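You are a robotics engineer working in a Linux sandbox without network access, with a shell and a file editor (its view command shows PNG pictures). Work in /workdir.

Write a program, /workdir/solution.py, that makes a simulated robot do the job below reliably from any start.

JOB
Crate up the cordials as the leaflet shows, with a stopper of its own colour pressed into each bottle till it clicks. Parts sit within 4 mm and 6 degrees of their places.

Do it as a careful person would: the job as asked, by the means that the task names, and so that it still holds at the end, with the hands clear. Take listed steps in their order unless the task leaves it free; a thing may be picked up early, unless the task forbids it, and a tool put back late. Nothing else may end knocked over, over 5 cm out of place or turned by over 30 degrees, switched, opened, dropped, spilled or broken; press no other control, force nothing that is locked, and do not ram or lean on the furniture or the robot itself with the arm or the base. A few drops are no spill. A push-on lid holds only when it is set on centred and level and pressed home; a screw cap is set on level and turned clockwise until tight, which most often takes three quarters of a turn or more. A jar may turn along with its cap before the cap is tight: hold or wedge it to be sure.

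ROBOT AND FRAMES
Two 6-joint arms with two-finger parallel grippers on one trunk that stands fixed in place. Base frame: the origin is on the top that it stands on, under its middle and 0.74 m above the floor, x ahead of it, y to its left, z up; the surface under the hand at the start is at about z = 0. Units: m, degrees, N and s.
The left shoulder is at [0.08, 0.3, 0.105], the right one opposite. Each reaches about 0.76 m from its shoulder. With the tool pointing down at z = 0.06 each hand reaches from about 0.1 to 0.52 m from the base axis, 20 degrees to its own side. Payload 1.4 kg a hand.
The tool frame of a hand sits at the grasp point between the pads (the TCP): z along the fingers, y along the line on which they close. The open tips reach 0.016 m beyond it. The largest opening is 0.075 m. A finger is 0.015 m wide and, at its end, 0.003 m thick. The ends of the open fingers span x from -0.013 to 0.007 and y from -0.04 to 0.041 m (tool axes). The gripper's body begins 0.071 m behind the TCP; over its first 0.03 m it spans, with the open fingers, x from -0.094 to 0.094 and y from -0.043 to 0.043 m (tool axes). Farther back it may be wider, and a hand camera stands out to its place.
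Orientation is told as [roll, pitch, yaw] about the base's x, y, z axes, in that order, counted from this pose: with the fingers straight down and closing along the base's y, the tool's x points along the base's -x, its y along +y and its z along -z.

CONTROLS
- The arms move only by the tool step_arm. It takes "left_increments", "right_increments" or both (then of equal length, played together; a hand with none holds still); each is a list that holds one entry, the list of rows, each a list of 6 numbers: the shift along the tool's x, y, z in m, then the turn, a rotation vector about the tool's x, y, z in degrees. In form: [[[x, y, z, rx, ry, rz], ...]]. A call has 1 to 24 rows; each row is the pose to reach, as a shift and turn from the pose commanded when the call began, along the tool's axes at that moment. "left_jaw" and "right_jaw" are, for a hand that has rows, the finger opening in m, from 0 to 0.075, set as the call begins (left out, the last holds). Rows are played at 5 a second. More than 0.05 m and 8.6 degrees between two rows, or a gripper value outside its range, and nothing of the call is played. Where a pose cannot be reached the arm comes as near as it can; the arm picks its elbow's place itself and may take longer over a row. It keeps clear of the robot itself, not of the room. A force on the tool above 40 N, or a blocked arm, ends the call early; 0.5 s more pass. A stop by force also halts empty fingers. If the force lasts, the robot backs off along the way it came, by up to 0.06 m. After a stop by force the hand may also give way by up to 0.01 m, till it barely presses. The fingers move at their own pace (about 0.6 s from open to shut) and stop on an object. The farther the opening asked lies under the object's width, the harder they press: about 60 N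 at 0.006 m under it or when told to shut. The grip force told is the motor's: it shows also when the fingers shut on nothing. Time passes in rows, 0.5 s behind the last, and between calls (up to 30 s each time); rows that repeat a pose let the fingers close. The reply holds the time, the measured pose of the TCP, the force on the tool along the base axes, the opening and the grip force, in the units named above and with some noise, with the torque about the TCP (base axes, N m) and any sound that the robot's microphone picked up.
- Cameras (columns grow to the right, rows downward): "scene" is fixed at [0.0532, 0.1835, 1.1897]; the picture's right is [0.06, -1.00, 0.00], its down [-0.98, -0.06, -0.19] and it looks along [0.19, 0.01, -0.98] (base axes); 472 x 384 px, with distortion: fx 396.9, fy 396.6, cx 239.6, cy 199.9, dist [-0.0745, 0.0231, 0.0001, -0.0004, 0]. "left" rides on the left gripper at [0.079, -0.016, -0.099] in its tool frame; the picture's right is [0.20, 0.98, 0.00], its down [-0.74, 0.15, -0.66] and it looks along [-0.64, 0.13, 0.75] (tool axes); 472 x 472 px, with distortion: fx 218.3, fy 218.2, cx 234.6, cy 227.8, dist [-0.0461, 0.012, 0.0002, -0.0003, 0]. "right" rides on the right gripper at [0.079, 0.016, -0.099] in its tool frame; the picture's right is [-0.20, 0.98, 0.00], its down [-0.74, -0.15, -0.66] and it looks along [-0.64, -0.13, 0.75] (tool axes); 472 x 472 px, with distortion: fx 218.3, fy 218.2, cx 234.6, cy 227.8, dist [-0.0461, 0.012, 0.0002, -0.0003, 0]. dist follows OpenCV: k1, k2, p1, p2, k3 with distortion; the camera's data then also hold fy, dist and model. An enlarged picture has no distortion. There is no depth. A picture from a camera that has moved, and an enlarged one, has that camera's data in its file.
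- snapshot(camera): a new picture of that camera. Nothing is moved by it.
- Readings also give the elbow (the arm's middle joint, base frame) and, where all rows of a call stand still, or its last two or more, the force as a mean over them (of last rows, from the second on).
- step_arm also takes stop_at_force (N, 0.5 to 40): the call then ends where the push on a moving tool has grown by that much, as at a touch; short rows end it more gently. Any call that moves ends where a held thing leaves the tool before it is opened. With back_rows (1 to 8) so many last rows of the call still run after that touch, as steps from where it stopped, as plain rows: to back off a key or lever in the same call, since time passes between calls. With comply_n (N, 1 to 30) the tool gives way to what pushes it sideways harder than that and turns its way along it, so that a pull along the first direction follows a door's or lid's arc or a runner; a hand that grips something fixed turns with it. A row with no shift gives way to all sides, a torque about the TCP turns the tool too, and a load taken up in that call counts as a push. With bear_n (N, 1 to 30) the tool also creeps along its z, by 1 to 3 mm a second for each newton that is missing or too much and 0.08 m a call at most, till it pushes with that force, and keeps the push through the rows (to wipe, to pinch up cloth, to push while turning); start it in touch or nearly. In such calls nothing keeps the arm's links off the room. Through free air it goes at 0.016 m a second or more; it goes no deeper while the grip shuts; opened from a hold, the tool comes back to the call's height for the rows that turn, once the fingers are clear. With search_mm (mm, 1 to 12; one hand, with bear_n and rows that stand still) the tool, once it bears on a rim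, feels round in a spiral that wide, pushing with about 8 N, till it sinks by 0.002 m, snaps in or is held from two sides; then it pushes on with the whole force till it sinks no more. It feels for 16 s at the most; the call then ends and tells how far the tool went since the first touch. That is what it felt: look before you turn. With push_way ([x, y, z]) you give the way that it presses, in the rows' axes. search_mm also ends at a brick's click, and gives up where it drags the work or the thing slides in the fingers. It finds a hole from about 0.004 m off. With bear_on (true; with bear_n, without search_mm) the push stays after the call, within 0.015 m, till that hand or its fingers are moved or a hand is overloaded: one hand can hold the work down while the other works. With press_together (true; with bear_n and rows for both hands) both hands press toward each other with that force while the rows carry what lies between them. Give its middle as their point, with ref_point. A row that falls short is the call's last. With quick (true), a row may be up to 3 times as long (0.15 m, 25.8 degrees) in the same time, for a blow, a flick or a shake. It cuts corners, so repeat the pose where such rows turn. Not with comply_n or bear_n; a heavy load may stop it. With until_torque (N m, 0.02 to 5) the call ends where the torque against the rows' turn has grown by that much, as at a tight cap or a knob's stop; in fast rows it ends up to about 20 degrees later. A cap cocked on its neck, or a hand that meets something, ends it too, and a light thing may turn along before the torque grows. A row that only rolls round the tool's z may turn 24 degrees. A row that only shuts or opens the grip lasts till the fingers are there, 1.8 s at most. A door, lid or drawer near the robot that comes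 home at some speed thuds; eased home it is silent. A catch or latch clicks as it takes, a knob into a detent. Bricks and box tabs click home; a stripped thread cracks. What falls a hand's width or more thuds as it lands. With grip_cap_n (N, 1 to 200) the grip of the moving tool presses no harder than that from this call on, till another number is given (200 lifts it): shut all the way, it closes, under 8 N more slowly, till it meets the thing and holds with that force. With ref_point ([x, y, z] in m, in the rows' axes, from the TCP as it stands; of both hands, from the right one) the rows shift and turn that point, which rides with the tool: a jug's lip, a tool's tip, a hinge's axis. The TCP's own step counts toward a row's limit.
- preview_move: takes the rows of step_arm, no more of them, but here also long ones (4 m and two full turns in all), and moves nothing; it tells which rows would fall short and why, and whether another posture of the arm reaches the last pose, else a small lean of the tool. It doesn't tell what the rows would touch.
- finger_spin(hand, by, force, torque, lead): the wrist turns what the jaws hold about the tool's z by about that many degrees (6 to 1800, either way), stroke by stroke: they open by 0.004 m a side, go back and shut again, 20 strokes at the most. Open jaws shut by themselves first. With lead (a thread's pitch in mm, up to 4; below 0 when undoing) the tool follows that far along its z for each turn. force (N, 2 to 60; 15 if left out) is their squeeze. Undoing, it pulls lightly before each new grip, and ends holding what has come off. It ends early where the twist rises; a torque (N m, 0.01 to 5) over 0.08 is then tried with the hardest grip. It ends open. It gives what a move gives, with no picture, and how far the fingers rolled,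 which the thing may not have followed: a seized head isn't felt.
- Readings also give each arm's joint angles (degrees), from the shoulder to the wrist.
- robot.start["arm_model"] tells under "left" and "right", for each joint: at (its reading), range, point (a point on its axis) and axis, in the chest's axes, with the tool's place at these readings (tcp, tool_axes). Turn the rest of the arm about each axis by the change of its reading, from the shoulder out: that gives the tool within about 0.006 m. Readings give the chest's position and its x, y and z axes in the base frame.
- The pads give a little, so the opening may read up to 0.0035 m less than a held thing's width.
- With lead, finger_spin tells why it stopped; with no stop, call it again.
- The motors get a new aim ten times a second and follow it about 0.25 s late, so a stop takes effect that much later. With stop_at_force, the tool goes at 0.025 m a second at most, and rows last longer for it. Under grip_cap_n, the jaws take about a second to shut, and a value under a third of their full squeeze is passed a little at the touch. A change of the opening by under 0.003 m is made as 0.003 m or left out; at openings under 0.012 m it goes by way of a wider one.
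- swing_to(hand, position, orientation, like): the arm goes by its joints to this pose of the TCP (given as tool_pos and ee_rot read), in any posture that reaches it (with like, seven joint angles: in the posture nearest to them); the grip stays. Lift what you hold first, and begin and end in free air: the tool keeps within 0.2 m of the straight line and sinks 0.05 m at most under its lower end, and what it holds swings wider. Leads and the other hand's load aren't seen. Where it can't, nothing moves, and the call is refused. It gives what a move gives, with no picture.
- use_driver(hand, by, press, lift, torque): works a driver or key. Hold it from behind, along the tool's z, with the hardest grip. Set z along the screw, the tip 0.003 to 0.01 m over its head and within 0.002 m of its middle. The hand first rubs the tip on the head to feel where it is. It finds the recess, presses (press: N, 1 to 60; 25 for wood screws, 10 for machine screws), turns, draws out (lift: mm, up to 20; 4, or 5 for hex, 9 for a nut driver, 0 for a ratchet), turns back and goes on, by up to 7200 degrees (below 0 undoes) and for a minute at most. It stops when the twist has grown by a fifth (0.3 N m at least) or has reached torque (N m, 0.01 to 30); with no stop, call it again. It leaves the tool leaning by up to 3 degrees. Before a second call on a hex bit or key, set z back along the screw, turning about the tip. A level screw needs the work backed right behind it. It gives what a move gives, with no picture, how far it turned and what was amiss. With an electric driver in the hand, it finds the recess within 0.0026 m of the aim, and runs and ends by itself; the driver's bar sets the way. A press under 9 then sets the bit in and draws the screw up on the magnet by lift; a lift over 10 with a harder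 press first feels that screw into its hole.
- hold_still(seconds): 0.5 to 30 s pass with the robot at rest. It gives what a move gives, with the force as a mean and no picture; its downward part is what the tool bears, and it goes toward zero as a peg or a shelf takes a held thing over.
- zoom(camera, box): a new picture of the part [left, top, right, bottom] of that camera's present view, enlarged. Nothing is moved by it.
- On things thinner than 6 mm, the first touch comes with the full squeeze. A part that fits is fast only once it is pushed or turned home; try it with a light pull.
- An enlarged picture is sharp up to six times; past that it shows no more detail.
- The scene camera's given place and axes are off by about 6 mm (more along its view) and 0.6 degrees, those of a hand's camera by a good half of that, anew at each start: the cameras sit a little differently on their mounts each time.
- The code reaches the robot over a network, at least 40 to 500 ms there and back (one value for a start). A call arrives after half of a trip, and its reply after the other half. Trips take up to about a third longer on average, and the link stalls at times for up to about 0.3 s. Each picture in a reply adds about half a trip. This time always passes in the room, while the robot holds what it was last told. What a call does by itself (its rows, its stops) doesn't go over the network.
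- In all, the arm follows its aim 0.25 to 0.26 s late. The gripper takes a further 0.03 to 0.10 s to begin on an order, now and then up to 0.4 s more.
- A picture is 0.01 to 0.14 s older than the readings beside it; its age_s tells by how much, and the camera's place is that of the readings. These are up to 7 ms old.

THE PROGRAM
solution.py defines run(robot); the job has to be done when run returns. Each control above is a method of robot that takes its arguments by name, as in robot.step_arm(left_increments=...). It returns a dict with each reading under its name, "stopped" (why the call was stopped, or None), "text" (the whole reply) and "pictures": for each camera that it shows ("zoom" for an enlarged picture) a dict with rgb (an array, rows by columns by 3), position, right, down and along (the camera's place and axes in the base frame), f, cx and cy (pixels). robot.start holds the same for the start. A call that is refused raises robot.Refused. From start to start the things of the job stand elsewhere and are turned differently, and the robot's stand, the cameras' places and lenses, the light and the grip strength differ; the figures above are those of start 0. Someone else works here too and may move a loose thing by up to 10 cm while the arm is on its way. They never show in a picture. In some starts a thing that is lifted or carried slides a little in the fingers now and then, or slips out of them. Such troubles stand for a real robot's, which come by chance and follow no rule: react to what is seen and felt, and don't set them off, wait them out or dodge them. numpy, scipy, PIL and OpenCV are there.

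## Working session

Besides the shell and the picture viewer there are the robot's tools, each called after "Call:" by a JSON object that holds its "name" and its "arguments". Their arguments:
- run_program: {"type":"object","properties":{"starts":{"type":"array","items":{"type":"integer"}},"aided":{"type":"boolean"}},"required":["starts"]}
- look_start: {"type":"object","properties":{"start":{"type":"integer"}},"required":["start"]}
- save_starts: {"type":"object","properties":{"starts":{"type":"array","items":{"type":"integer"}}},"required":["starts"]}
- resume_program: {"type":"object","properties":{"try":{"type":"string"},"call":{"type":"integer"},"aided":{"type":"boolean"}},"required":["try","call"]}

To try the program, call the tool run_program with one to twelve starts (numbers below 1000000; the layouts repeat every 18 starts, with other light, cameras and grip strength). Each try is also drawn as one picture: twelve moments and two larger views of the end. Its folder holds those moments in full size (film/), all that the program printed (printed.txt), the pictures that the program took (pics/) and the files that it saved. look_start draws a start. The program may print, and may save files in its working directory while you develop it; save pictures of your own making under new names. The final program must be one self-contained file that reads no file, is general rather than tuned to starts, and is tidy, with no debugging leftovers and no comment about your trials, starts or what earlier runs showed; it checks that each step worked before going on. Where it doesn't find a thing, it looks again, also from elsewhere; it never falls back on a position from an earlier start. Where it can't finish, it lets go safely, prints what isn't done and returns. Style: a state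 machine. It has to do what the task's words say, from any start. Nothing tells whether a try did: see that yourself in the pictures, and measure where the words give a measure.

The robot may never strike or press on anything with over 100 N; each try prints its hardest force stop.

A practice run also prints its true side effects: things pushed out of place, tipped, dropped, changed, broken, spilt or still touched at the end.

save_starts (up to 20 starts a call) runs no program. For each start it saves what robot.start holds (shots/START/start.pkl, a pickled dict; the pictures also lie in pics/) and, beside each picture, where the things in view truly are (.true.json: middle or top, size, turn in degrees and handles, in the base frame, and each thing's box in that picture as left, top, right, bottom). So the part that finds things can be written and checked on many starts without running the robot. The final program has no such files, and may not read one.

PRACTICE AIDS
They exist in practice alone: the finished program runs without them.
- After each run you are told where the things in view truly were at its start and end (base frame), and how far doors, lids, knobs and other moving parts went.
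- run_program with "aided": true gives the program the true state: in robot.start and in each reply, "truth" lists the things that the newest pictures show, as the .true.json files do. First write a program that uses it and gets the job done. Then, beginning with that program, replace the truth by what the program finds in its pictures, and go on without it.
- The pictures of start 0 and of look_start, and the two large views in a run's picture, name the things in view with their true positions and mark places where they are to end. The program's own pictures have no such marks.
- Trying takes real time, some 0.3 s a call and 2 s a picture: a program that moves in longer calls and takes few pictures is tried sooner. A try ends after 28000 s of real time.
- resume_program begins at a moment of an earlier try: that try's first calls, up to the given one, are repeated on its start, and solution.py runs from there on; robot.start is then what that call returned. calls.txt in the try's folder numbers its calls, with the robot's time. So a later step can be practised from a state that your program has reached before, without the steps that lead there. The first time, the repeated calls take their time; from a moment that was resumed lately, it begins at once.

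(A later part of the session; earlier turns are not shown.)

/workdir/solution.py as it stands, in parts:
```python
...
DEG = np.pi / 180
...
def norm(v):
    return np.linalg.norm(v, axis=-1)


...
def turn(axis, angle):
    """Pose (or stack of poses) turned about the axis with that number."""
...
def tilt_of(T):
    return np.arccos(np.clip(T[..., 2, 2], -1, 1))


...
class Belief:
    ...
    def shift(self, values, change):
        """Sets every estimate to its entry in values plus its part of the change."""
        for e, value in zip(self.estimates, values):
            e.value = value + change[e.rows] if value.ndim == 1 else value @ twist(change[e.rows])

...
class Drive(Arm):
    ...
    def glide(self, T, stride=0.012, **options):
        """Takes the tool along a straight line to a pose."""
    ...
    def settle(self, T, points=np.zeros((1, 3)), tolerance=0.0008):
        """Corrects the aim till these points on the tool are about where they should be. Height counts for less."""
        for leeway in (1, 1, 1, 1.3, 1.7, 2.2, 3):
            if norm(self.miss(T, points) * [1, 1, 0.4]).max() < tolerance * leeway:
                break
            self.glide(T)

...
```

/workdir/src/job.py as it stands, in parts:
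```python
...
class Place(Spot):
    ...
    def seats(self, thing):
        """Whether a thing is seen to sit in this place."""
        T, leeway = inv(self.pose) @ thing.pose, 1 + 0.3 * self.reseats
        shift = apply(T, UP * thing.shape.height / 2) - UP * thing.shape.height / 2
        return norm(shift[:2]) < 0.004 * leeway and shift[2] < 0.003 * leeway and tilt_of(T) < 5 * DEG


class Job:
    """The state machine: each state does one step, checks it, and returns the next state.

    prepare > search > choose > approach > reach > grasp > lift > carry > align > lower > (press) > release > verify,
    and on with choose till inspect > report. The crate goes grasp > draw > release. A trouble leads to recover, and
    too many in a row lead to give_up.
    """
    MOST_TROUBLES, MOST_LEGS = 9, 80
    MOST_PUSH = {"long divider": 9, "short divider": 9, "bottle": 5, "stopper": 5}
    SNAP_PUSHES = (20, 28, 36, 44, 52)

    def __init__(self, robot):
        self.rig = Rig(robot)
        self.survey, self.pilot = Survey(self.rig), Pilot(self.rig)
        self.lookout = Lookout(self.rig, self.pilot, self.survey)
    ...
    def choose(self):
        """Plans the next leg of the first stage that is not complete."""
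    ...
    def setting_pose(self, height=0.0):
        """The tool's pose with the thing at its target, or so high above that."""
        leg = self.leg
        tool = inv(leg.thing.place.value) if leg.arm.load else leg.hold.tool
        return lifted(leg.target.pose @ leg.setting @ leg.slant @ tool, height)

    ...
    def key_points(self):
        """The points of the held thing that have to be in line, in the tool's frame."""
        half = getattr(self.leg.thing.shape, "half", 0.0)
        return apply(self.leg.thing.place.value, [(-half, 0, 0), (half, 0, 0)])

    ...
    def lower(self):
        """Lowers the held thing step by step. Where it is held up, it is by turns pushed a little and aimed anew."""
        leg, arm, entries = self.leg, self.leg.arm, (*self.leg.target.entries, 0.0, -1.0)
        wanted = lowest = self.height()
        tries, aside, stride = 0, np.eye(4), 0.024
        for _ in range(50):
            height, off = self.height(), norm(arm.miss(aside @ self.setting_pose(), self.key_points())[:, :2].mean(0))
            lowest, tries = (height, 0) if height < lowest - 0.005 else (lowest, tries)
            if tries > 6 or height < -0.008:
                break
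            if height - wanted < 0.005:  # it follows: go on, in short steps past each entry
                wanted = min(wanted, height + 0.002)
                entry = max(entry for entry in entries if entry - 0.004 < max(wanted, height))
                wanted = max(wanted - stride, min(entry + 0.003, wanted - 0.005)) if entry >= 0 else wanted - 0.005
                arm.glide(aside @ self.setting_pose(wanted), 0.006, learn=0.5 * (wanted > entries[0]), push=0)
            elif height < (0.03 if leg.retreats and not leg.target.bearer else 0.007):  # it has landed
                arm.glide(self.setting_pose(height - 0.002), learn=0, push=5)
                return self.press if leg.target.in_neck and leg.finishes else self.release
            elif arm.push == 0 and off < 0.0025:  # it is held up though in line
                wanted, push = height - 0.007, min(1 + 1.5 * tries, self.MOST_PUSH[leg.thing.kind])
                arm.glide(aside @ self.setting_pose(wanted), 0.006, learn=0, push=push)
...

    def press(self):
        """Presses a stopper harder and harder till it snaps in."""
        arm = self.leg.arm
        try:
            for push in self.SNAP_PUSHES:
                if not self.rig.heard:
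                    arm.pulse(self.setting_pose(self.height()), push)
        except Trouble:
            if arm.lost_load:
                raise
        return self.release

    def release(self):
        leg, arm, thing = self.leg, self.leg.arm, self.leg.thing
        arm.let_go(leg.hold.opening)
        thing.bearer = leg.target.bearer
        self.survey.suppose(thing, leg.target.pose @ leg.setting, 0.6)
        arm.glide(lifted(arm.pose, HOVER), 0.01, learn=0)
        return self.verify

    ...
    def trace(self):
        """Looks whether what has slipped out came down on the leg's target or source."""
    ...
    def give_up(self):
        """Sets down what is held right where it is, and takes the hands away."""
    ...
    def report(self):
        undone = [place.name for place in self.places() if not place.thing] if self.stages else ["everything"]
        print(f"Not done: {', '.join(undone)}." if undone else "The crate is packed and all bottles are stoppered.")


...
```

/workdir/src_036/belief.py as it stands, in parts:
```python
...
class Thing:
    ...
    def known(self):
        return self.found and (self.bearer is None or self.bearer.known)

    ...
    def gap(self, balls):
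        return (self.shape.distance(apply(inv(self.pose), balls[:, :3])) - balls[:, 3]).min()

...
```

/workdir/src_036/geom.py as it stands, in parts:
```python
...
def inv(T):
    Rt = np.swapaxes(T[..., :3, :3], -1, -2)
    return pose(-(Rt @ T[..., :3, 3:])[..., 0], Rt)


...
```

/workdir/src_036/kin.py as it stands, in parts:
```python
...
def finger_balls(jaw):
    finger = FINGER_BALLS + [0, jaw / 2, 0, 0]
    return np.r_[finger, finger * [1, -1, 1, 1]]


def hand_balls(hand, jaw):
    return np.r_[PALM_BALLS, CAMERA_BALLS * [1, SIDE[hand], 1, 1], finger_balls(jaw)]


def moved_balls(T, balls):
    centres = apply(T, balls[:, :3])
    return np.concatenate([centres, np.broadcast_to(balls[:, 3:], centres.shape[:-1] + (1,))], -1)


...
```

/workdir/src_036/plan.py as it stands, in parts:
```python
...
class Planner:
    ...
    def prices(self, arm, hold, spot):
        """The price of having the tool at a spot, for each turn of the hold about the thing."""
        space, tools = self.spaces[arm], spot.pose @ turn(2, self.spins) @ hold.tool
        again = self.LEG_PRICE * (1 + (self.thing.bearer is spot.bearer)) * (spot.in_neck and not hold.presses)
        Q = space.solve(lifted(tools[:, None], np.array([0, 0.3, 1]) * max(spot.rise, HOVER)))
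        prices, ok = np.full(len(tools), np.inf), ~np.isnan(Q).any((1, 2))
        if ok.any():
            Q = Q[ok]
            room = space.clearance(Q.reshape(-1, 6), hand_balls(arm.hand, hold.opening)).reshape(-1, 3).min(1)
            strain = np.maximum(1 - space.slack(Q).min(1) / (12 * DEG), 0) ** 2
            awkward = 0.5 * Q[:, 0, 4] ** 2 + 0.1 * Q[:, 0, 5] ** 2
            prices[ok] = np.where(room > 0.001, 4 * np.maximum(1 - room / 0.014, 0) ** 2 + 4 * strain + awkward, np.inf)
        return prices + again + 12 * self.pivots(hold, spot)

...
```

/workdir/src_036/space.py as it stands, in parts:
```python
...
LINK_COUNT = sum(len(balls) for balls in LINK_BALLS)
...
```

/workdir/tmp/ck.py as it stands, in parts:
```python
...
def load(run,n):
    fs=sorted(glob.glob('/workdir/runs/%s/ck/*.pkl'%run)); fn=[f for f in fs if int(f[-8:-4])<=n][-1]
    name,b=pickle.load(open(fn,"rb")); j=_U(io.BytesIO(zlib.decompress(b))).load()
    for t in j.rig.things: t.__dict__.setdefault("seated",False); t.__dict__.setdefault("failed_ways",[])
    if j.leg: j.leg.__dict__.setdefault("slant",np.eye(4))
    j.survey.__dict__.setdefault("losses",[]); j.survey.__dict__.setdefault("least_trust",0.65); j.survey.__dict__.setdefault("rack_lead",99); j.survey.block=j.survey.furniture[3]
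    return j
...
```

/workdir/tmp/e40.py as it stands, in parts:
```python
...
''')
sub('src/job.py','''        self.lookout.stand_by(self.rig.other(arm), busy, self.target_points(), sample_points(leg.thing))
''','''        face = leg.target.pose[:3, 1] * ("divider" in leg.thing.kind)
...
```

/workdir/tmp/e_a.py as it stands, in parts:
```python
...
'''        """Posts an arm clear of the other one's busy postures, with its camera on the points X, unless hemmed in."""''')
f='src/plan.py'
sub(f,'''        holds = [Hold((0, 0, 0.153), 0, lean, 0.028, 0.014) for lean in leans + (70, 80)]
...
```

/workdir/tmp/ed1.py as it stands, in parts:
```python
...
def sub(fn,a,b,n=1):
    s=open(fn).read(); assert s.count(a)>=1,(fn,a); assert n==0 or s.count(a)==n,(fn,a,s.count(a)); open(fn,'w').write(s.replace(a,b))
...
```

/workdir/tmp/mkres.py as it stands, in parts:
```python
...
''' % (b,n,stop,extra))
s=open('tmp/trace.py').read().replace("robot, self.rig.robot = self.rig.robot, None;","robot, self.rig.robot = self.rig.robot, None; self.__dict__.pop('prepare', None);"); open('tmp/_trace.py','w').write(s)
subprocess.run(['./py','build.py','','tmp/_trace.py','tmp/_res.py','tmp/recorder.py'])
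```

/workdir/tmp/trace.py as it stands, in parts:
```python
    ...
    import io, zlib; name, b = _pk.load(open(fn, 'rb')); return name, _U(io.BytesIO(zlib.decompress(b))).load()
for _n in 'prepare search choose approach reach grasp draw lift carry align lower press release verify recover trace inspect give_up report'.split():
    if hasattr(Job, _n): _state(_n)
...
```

```bash
cd /workdir && cat src/space.py | sed -n 1,75p; cat > tmp/t101.py <<'EOF'
import sys,re; sys.path.insert(0,'/workdir/tmp')
from ck import *
j=load('038_start218',387); j.choose(); leg=j.leg
print(leg.thing.name,leg.hold.point,leg.price)
T=j.setting_pose(); B=moved_balls(T,hand_balls(leg.arm.hand,leg.hold.opening))
print(inv(j.crate.pose)@T, leg.target.local[:3,3])
for t in j.rig.known():
    if t is not leg.thing and t.gap(B)<0.03: print(t.name,t.gap(B)*1e3)
F=moved_balls(inv(j.crate.pose)@T,finger_balls(leg.hold.opening)); print(F[np.argsort(F[:,2]-F[:,3])[:6]]*1e3)
EOF
./py tmp/t101.py; ls runs/038_start218/pics | sed -n 150,175p | tr '\n' ' '
```

```text
from vision import *

# ---------------------------------------------------------------- free space and routes

LEVERS = np.array([0.55, 0.55, 0.45, 0.27, 0.22, 0.16])
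LINK_COUNT = sum(len(balls) for balls in LINK_BALLS)
FIXED_COUNT = len(LINK_BALLS[0]) + 1
BASE_COUNT = len(LINK_BALLS[0]) + len(LINK_BALLS[1])


def travel(change):
    """Roughly how far the hand goes for a change of the joint angles."""
    return norm(change * LEVERS)


def ball_gaps(a, b):
    """Least gap of each of the balls a to any of the balls b."""
    squares = (a[..., :3] ** 2).sum(-1)[..., None] + (b[..., :3] ** 2).sum(-1)[..., None, :]
    squares = squares - 2 * a[..., :3] @ np.swapaxes(b[..., :3], -1, -2)
    return (np.sqrt(np.maximum(squares, 0)) - b[..., None, :, 3]).min(-1) - a[..., 3]


class Space:
    """Where one arm can go among the things and the rest of the robot. Postures are true joint angles."""
    NEAR, LINK_SLACK, ROBOT_SLACK, WRIST_AHEAD = 0.03, 0.005, 0.01, 0.06
    LOW_MARGINS = np.radians([1.5, 1.5, 12, 1.5, 1.5, 1.5])  # a nearly straight elbow can't be steered

    def __init__(self, arm, things, robot_balls, walls, floor=0.0):
        self.foot, self.robot_balls, self.walls, self.floor = arm.foot.value, robot_balls, walls, floor
        error = np.abs(arm.joints - arm.reading)  # the limits hold both for the readings and for the true angles
        self.low, self.high = LOWEST + error + self.LOW_MARGINS, HIGHEST - error - 1.5 * DEG
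        self.obstacles = [(t.shape, t.pose) for t in things]

    def solve(self, T):
        q = inverse(self.foot, T)
        return np.where(((q >= self.low) & (q <= self.high)).all(-1)[..., None], q, np.nan)

    def slack(self, q):
        """Angle left to the nearest joint limit."""
        return np.minimum(q - self.low, self.high - q).min(-1)

    def clearance(self, Q, on_tool):
        """Least distance to anything for each posture, up to NEAR."""
        if len(Q) > 400:
            return np.concatenate([self.clearance(Q[k:k + 400], on_tool) for k in range(0, len(Q), 400)])
        frames = link_frames(self.foot, Q)
        balls = arm_balls(frames, on_tool)
        balls[:, :LINK_COUNT, 3] += self.LINK_SLACK
        wrist_ahead = ((frames[:, 4, :3, 3] - frames[:, 0, :3, 3]) * frames[:, 0, :3, 0]).sum(1)
        least = np.minimum(wrist_ahead - self.WRIST_AHEAD, self.NEAR)
        moving = balls[:, BASE_COUNT:]
        least = np.minimum(least, (moving[..., 2] - moving[..., 3]).min(1) - self.floor)
        for *normal, distance in self.walls:
            least = np.minimum(least, distance - (moving @ [*normal, 1]).max(1))
        bulky = balls[:, np.r_[np.ones(LINK_COUNT, bool), (on_tool[:, 3] > 0.008) | (np.arange(len(on_tool)) % 4 == 0)]]
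        to_robot = ball_gaps(bulky[:, LINK_COUNT:], balls[:, :BASE_COUNT]).min(1)
        balls, bulky = balls[:, FIXED_COUNT:], bulky[:, FIXED_COUNT:]
        lowest, highest = bulky[..., :3].min((0, 1)) - 0.16, bulky[..., :3].max((0, 1)) + 0.16
        near = ((self.robot_balls[:, :3] > lowest) & (self.robot_balls[:, :3] < highest)).all(1)
        if near.any():
            to_robot = np.minimum(to_robot, ball_gaps(bulky, self.robot_balls[near]).min(1) - self.ROBOT_SLACK)
        least = np.minimum(least, np.maximum(to_robot, to_robot / 4 + 0.003))  # the slack may be used up at need
        owner, flat = np.repeat(np.arange(len(Q)), balls.shape[1]), balls.reshape(-1, 4)
        low = flat[:, 2] - flat[:, 3] < Leaflet.height + self.NEAR
        owner, (x, y, z, radius) = owner[low], flat[low].T.copy()
        for shape, T in self.obstacles:
            mx, my, mz = apply(T, UP * shape.height / 2)
            squares = (x - mx) ** 2 + (y - my) ** 2 + (z - mz) ** 2
            near = np.flatnonzero(squares < (radius + shape.radius + self.NEAR) ** 2)
            if len(near):
                local = apply(inv(T), np.c_[x[near], y[near], z[near]])
                np.minimum.at(least, owner[near], shape.distance(local) - radius[near])
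        return least


rhubarb bottle [0.    0.    0.085] 4.953414093134912
[[ 0.    -1.    -0.    -0.059]
 [-0.438  0.     0.899 -0.033]
 [-0.899  0.    -0.438  0.091]
 [ 0.     0.     0.     1.   ]] [-0.059 -0.029  0.008]
crate 5.785153107525104
block 21.296016283998622
long divider 12.473158722568604
short divider 5.403278282509712
short divider 18.358998701509297
apple bottle 21.31066146099811
apple stopper 10.218095523365028
[[ -99.5    -22.243   82.785    3.   ]
 [ -18.5    -22.243   82.785    3.   ]
 [ -18.     -27.417   85.865    3.5  ]
 [-100.     -27.417   85.865    3.5  ]
 [ -99.5    -20.49    86.38     3.   ]
 [ -18.5    -20.49    86.38     3.   ]]
173_zoom.png 174_zoom.json 174_zoom.png 196_zoom.json 196_zoom.png 197_zoom.json 197_zoom.png 203_scene.json 203_scene.png 204_left.json 204_left.png 206_zoom.json 206_zoom.png 207_zoom.json 207_zoom.png 209_zoom.json 209_zoom.png 212_zoom.json 212_zoom.png 213_zoom.json 213_zoom.png 214_scene.json 214_scene.png 220_scene.json 220_scene.png 221_zoom.json 
```

```bash
cd /workdir && grep -n "def finger_balls" -A22 src/kin.py; cat > tmp/t102.py <<'EOF'
import sys,re; sys.path.insert(0,'/workdir/tmp')
from ck import *
print(len(finger_balls(0.03)),len(hand_balls('left',0.03)),LINK_COUNT); F=finger_balls(0.052); print((F[:,2]>-0.02).sum()); print(F[F[:,1]>0]*1e3)
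EOF
./py tmp/t102.py | head -60
```

```text
97:def finger_balls(jaw):
98-    finger = FINGER_BALLS + [0, jaw / 2, 0, 0]
99-    return np.r_[finger, finger * [1, -1, 1, 1]]
100-
101-
102-def hand_balls(hand, jaw):
103-    return np.r_[PALM_BALLS, CAMERA_BALLS * [1, SIDE[hand], 1, 1], finger_balls(jaw)]
104-
105-
106-def moved_balls(T, balls):
107-    centres = apply(T, balls[:, :3])
108-    return np.concatenate([centres, np.broadcast_to(balls[:, 3:], centres.shape[:-1] + (1,))], -1)
109-
110-
111-def arm_balls(frames, on_tool):
112-    """Balls of the links and of what rides on the tool, for the frames of one posture or of a stack."""
113-    parts = [moved_balls(frames[..., k, :, :], balls) for k, balls in enumerate(LINK_BALLS)]
114-    return np.concatenate(parts + [moved_balls(frames[..., 6, :, :], on_tool)], -2)
80 116 16
48
[[ -9.    29.    13.     3.  ]
 [ -5.    29.    13.     3.  ]
 [ -1.    29.    13.     3.  ]
 [  3.    29.    13.     3.  ]
 [-12.5   29.5    7.     3.5 ]
 [ -8.75  29.5    7.     3.5 ]
 [ -5.    29.5    7.     3.5 ]
 [ -1.25  29.5    7.     3.5 ]
 [  2.5   29.5    7.     3.5 ]
 [-17.5   30.5    0.     4.5 ]
 [-12.5   30.5    0.     4.5 ]
 [ -7.5   30.5    0.     4.5 ]
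 [ -2.5   30.5    0.     4.5 ]
 [  2.5   30.5    0.     4.5 ]
 [-23.5   31.5   -8.     5.5 ]
 [-17.    31.5   -8.     5.5 ]
 [-10.5   31.5   -8.     5.5 ]
 [ -4.    31.5   -8.     5.5 ]
 [  2.5   31.5   -8.     5.5 ]
 [-32.    33.   -18.     7.  ]
 [-23.5   33.   -18.     7.  ]
 [-15.    33.   -18.     7.  ]
 [ -6.5   33.   -18.     7.  ]
 [  2.    33.   -18.     7.  ]
 [-48.5   35.5  -30.     9.5 ]
 [-36.    35.5  -30.     9.5 ]
 [-23.5   35.5  -30.     9.5 ]
 [-11.    35.5  -30.     9.5 ]
 [  1.5   35.5  -30.     9.5 ]
 [-82.    40.   -47.    14.  ]
 [-65.8   40.   -47.    14.  ]
 [-49.6   40.   -47.    14.  ]
 [-33.4   40.   -47.    14.  ]
 [-17.2   40.   -47.    14.  ]
 [ -1.    40.   -47.    14.  ]
 [-80.    42.   -58.    16.  ]
 [-60.5   42.   -58.    16.  ]
 [-41.    42.   -58.    16.  ]
 [-21.5   42.   -58.    16.  ]
 [ -2.    42.   -58.    16.  ]]
```

```bash
cd /workdir && grep -h "APPROACH.*bottle.* 85\.\]" runs/0{2,3}*/log.txt /dev/null | head -0; grep "APPROACH.*bottle.* 85\.\]" runs/0{2,3}*/log.txt | sed 's/  */ /g; s/runs.//; s/.log.txt//' | cut -c1-150; sed -n '/def halts/,/^$/p' src/shapes.py
```

```text
021_start56: 374 627s APPROACH rhubarb bottle [ 254.5 -191.8 26.5] right lean 105 [ 0. 0. 85.] price 9.2 to [ 259.1 -363.4 26. ]
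022_start74: 355 735s APPROACH rhubarb bottle [ 257.5 -189.9 26. ] right lean 105 [ 0. 0. 85.] price 9.0 to [ 146.2 -398.4 26. ]
025_start92: 320 570s APPROACH rhubarb bottle [ 267.1 -192.4 26.4] right lean 105 [ 0. 0. 85.] price 9.5 to [ 230.3 -352.9 26. ]
032_start101: 452 934s APPROACH apple bottle [ 418.4 -191.8 25.9] right lean 90 [ 0. 0. 85.] price 13.3 to [ 462.5 -278.7 26. ]
036_start101: 536 1094s APPROACH apple bottle [ 367. -212.1 24.2] right lean -75 [ 0. 0. 85.] price 16.0 to [ 472.3 -264.1 26. ]
036_start101: 581 1173s APPROACH apple bottle [ 473.3 -346.7 24.2] right lean 73 [ 0. 0. 85.] price 9.0 to [ 408.6 -196.6 0. ]
037_start200: 341 700s APPROACH rhubarb bottle [ 251.7 -198.3 26.4] right lean 105 [ 0. 0. 85.] price 11.6 to [ 233.2 -271.9 26. ]
037_start200: 378 763s APPROACH rhubarb bottle [ 252. -354.7 24.7] right lean 64 [ 0. 0. 85.] price 5.4 to [350.9 -19.6 7.4]
038_start218: 356 621s APPROACH rhubarb bottle [ 251.3 -197.9 26.6] right lean 105 [ 0. 0. 85.] price 11.4 to [ 189.2 -234.2 26. ]
038_start218: 387 673s APPROACH rhubarb bottle [ 242.5 -297.2 25.9] right lean 64 [ 0. 0. 85.] price 5.0 to [350. -20.1 7.4]
    def halts(self, uprightness=-1):
        """The poses in which it may be set down on the table, on its way to standing upright."""
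        return self.rests[:1 if uprightness > 0.9 else 2]

    def halts(self, uprightness=-1):
        """No hold turns it from its head quite on to its side, so it is laid down aslant and tips by itself."""
        return super().halts(uprightness) + (() if uprightness > -0.9 else (tipped(0.0145, 105, 0.0177), self.rests[3]))
```

```bash
cd /workdir && ./lg 037_start200 356 392 | cut -c1-170 | grep -v "fit scene 0\|fit right 0\|fit left 0"; cat > tmp/t103.py <<'EOF'
import sys,re; sys.path.insert(0,'/workdir/tmp')
from ck import *
for run,a,b,fl in (('037_start200',360,390,'rhub'),('038_start218',375,400,'rhub'),('036_start101',0,999,'appl')):
    log=pickle.load(open('runs/%s/rec.pkl'%run,'rb')); last=None
    for n,e in enumerate(log):
        r=e[2]
        if a<=n<=b and isinstance(r,dict) and r.get('pictures') and 'truth' in r:
            tr=r['truth']['things'] if isinstance(r['truth'],dict) else r['truth']
            for x in tr:
                if x['name'].startswith(fl) and x['tilt']>45 and x['centre'][2]<0.04 and (x['centre'],x['yaw'])!=last: print(run,n,r['time_s'],x['centre'],x['yaw'],x['tilt']); last=(x['centre'],x['yaw'])
EOF
./py tmp/t103.py
```

```text
 357 go right [-13. -14. 41. -35. -13. -55.] miss [-1.6 1.1 -0.9]
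 357 ALIGN
 362 fit left bottle n59 s0.56 err[ 2. -0.3 0.6] tilt 90.0/90 miss [-0.8 0.6 30.5]
 362 fit scene bottle n28 s0.73 err[ 1.9 -1.2 0.3] tilt 89.9/90 miss [-1. -0.4 30.2]
 363 glide r miss [0.2 0.3 0.8] h 20.8 push 0.0 F [ 0. 1. -1.] jaw 51.5 tilt 0.1
 365 fit left bottle n58 s0.65 err[ 1.4 -0.3 -0.1] tilt 90.0/90 miss [ 0.8 0.7 20.9]
 366 glide r miss [ 0.1 -0. -0.2] h 19.8 push 0.0 F [ 0. 0. -2.] jaw 51.5 tilt 0.2
 366 LOWER
 367 glide r miss [-0.4 0.1 0.5] h 15.3 push 0.0 F [-0. 0. -2.] jaw 51.5 tilt 0.1
 368 glide r miss [-0.4 0.1 -0.3] h 9.5 push 0.0 F [ 0. 0. -1.] jaw 51.5 tilt 0.1
 369 glide r miss [ 0.4 -0.1 -0. ] h 3.0 push 0.0 F [ 0. 0. -2.] jaw 51.5 tilt 0.2
 370 glide r miss [ 0.4 -0.3 2.7] h 0.7 push 0.0 F [ 2. -0. 2.] jaw 51.5 tilt 0.3
 371 glide r miss [ 0.3 -0.3 7.3] h 0.3 push 0.0 F [-0. 0. 8.] jaw 51.5 tilt 0.3
 372 glide r miss [ 0.6 -0.3 2.5] h 0.8 push 5.0 F [-1. -0. 5.] jaw 51.5 tilt 0.4
 372 RELEASE
 373 glide r miss [-0.1 0.1 -0. ] h 0.8 push 3.7 F [-2. -1. 2.] jaw 51.5 tilt 0.0
 375 glide r miss [ 0.2 -0.5 -0.8] push 0.0 F [-0. -0. -2.] jaw 74.5 tilt 0.2
 375 VERIFY
 378 fit right bottle n122 s0.65 err[4. 0.5 1.7] tilt 91.6/91
 378 fit left bottle n84 s0.62 err[4.2 0.6 1.1] tilt 91.5/91
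 378 fit scene bottle n24 s0.67 err[ 4. -0.7 0.7] tilt 91.4/91
 378 CHOOSE
 378 APPROACH rhubarb bottle [ 252. -354.7 24.7] right lean 64 [ 0. 0. 85.] price 5.4 to [350.9 -19.6 7.4]
 380 go right [-34. -19. 5. -4. 14. -31.] miss [ 1.5 -0.3 -0.1]
 383 go right [-34. 15. 23. -14. 14. -31.] miss [-0.5 0. 1.3]
 383 REACH
 385 fit right bottle n93 s0.65 err[ 3.1 -0.6 0.7] tilt 91.3/91
 385 fit scene bottle n51 s0.76 err[ 3.5 -0.9 0.7] tilt 91.4/91
 386 glide r miss [-0.3 0.5 1. ] push 0.0 F [-1. 0. 1.] jaw 74.5 tilt 0.2
 387 GRASP
 388 LIFT
 389 glide r miss [-0.2 0.1 -0.8] h 45.4 push 0.0 F [-0. -0. -6.] jaw 50.7 tilt 0.5
 391 fit right bottle n79 s0.60 err[ 2.8 -0.6 2. ] tilt 93.5/92 miss [-130. -258.3 47.6]
 391 fit scene bottle n54 s0.64 err[ 2.7 -0.5 1.8] tilt 93.3/92 miss [-130.2 -258.2 47.1]
 392 CARRYTraceback (most recent call last):
  File "/workdir/tmp/t103.py", line 10, in <module>
    if x['name'].startswith(fl) and x['tilt']>45 and x['centre'][2]<0.04 and (x['centre'],x['yaw'])!=last: print(run,n,r['time_s'],x['centre'],x['yaw'],x['tilt']); last=(x['centre'],x['yaw'])
                                                                                                                       ~^^^^^^^^^^
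KeyError: 'time_s'
```

```bash
cd /workdir && cp -r src src_038 && cat > tmp/e41.py <<'EOF'
from ed1 import sub
sub('src/plan.py','''        space, tools = self.spaces[arm], spot.pose @ turn(2, self.spins) @ hold.tool
''','''        if spot.bearer and hold.width > 0.04:  # from round a bottle's body, the fingers would sweep the dividers aside
            return np.full(len(self.spins), np.inf)
        space, tools = self.spaces[arm], spot.pose @ turn(2, self.spins) @ hold.tool
''')
sub('src/job.py','''        return norm(shift[:2]) < 0.004 * leeway and shift[2] < 0.003 * leeway and tilt_of(T) < 5 * DEG
''','''        aside = 0.003 if self.kind == "bottle" else 0.004
        return norm(shift[:2]) < aside * leeway and shift[2] < 0.003 * leeway and tilt_of(T) < 5 * DEG
''')
sub('src/job.py','''    prepare > search > choose > approach > reach > grasp > lift > carry > align > lower > (press) > release > verify,
    and on with choose till inspect > report. The crate goes grasp > draw > release. A trouble leads to recover, and
    too many in a row lead to give_up.
''','''    prepare > search > choose > approach > reach > grasp > lift > carry > align > lower > (stand or press) > release >
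    verify, and on with choose till inspect > report. The crate goes grasp > draw > release. A trouble leads to
    recover, and too many in a row lead to give_up.
''')
sub('src/job.py','''            if tries > 6 or height < -0.008:
                break
''','''            if tries > 6 or height < -0.008:
                break
            if leg.thing.kind == "bottle" and leg.target.bearer and height < 0.015:
                return self.stand
''')
sub('src/job.py','''    def press(self):
''','''    def stand(self):
        """Stands a bottle in its cell. The arm is eased just as the floor takes the weight, or it would spring aside."""
        arm = self.leg.arm
        arm.settle(self.setting_pose(0.007), self.key_points())
        arm.glide(self.setting_pose(), 0.004, learn=0, push=0)
        arm.glide(self.setting_pose(), learn=0, push=5)
        return self.release

    def press(self):
''')
sub('tmp/trace.py','align lower press','align lower stand press')
EOF
./py tmp/e41.py; ./py build.py; awk 'length>120' solution.py; cat lg; cat tmp/mkres.py
```

```text
2871 lines
        """Stands a bottle in its cell. The arm is eased just as the floor takes the weight, or it would spring aside."""
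#!/bin/bash
# lg run a b
awk -v a=$2 -v b=$3 '$1>=a&&$1<=b' runs/$1/log.txt | cut -c1-5,12-170 | sed 's/  */ /g'
# usage: mkres.py run n [stop-expression]: dev build that goes on from a checkpoint
import sys,subprocess,base64,pickle
run,n=sys.argv[1],int(sys.argv[2]); stop=sys.argv[3] if len(sys.argv)>3 else 'False'; extra=sys.argv[4] if len(sys.argv)>4 else 'pass'
b=base64.b64encode(open('runs/%s/ck/%04d.pkl'%(run,n),'rb').read()).decode()
open('tmp/_res.py','w').write('''
# ---- dev resume
_CK = %r
def run(robot):
    import base64, io, zlib
    name, b = _pk.loads(base64.b64decode(_CK)); job = _U(io.BytesIO(zlib.decompress(b))).load()
    job.rig.robot = robot; _S['n'] = %d; _S['job'] = job; job.prepare = getattr(job, name); job.troubles = 0
    _S['stop'] = lambda job, name: %s
    %s
    try: job.run()
    finally:
        _pk.dump(_marks, open('marks.pkl', 'wb')); _pk.dump(_verd, open('verd.pkl', 'wb')); print('pictures', _S['pic'], 'time', _S['t'])
''' % (b,n,stop,extra))
s=open('tmp/trace.py').read().replace("robot, self.rig.robot = self.rig.robot, None;","robot, self.rig.robot = self.rig.robot, None; self.__dict__.pop('prepare', None);"); open('tmp/_trace.py','w').write(s)
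subprocess.run(['./py','build.py','','tmp/_trace.py','tmp/_res.py','tmp/recorder.py'])
```

```bash
cd /workdir && cat > tmp/e42.py <<'EOF'
from ed1 import sub
sub('src/job.py','''Stands a bottle in its cell. The arm is eased just as the floor takes the weight, or it would spring aside.''','''Stands a bottle in its cell. The arm is eased just as the floor takes the weight, lest it spring aside.''')
EOF
./py tmp/e42.py; ./py build.py; awk 'length>120' solution.py; ./py build.py "" tmp/trace.py tmp/recorder.py
```

```text
2871 lines
2990 lines
```

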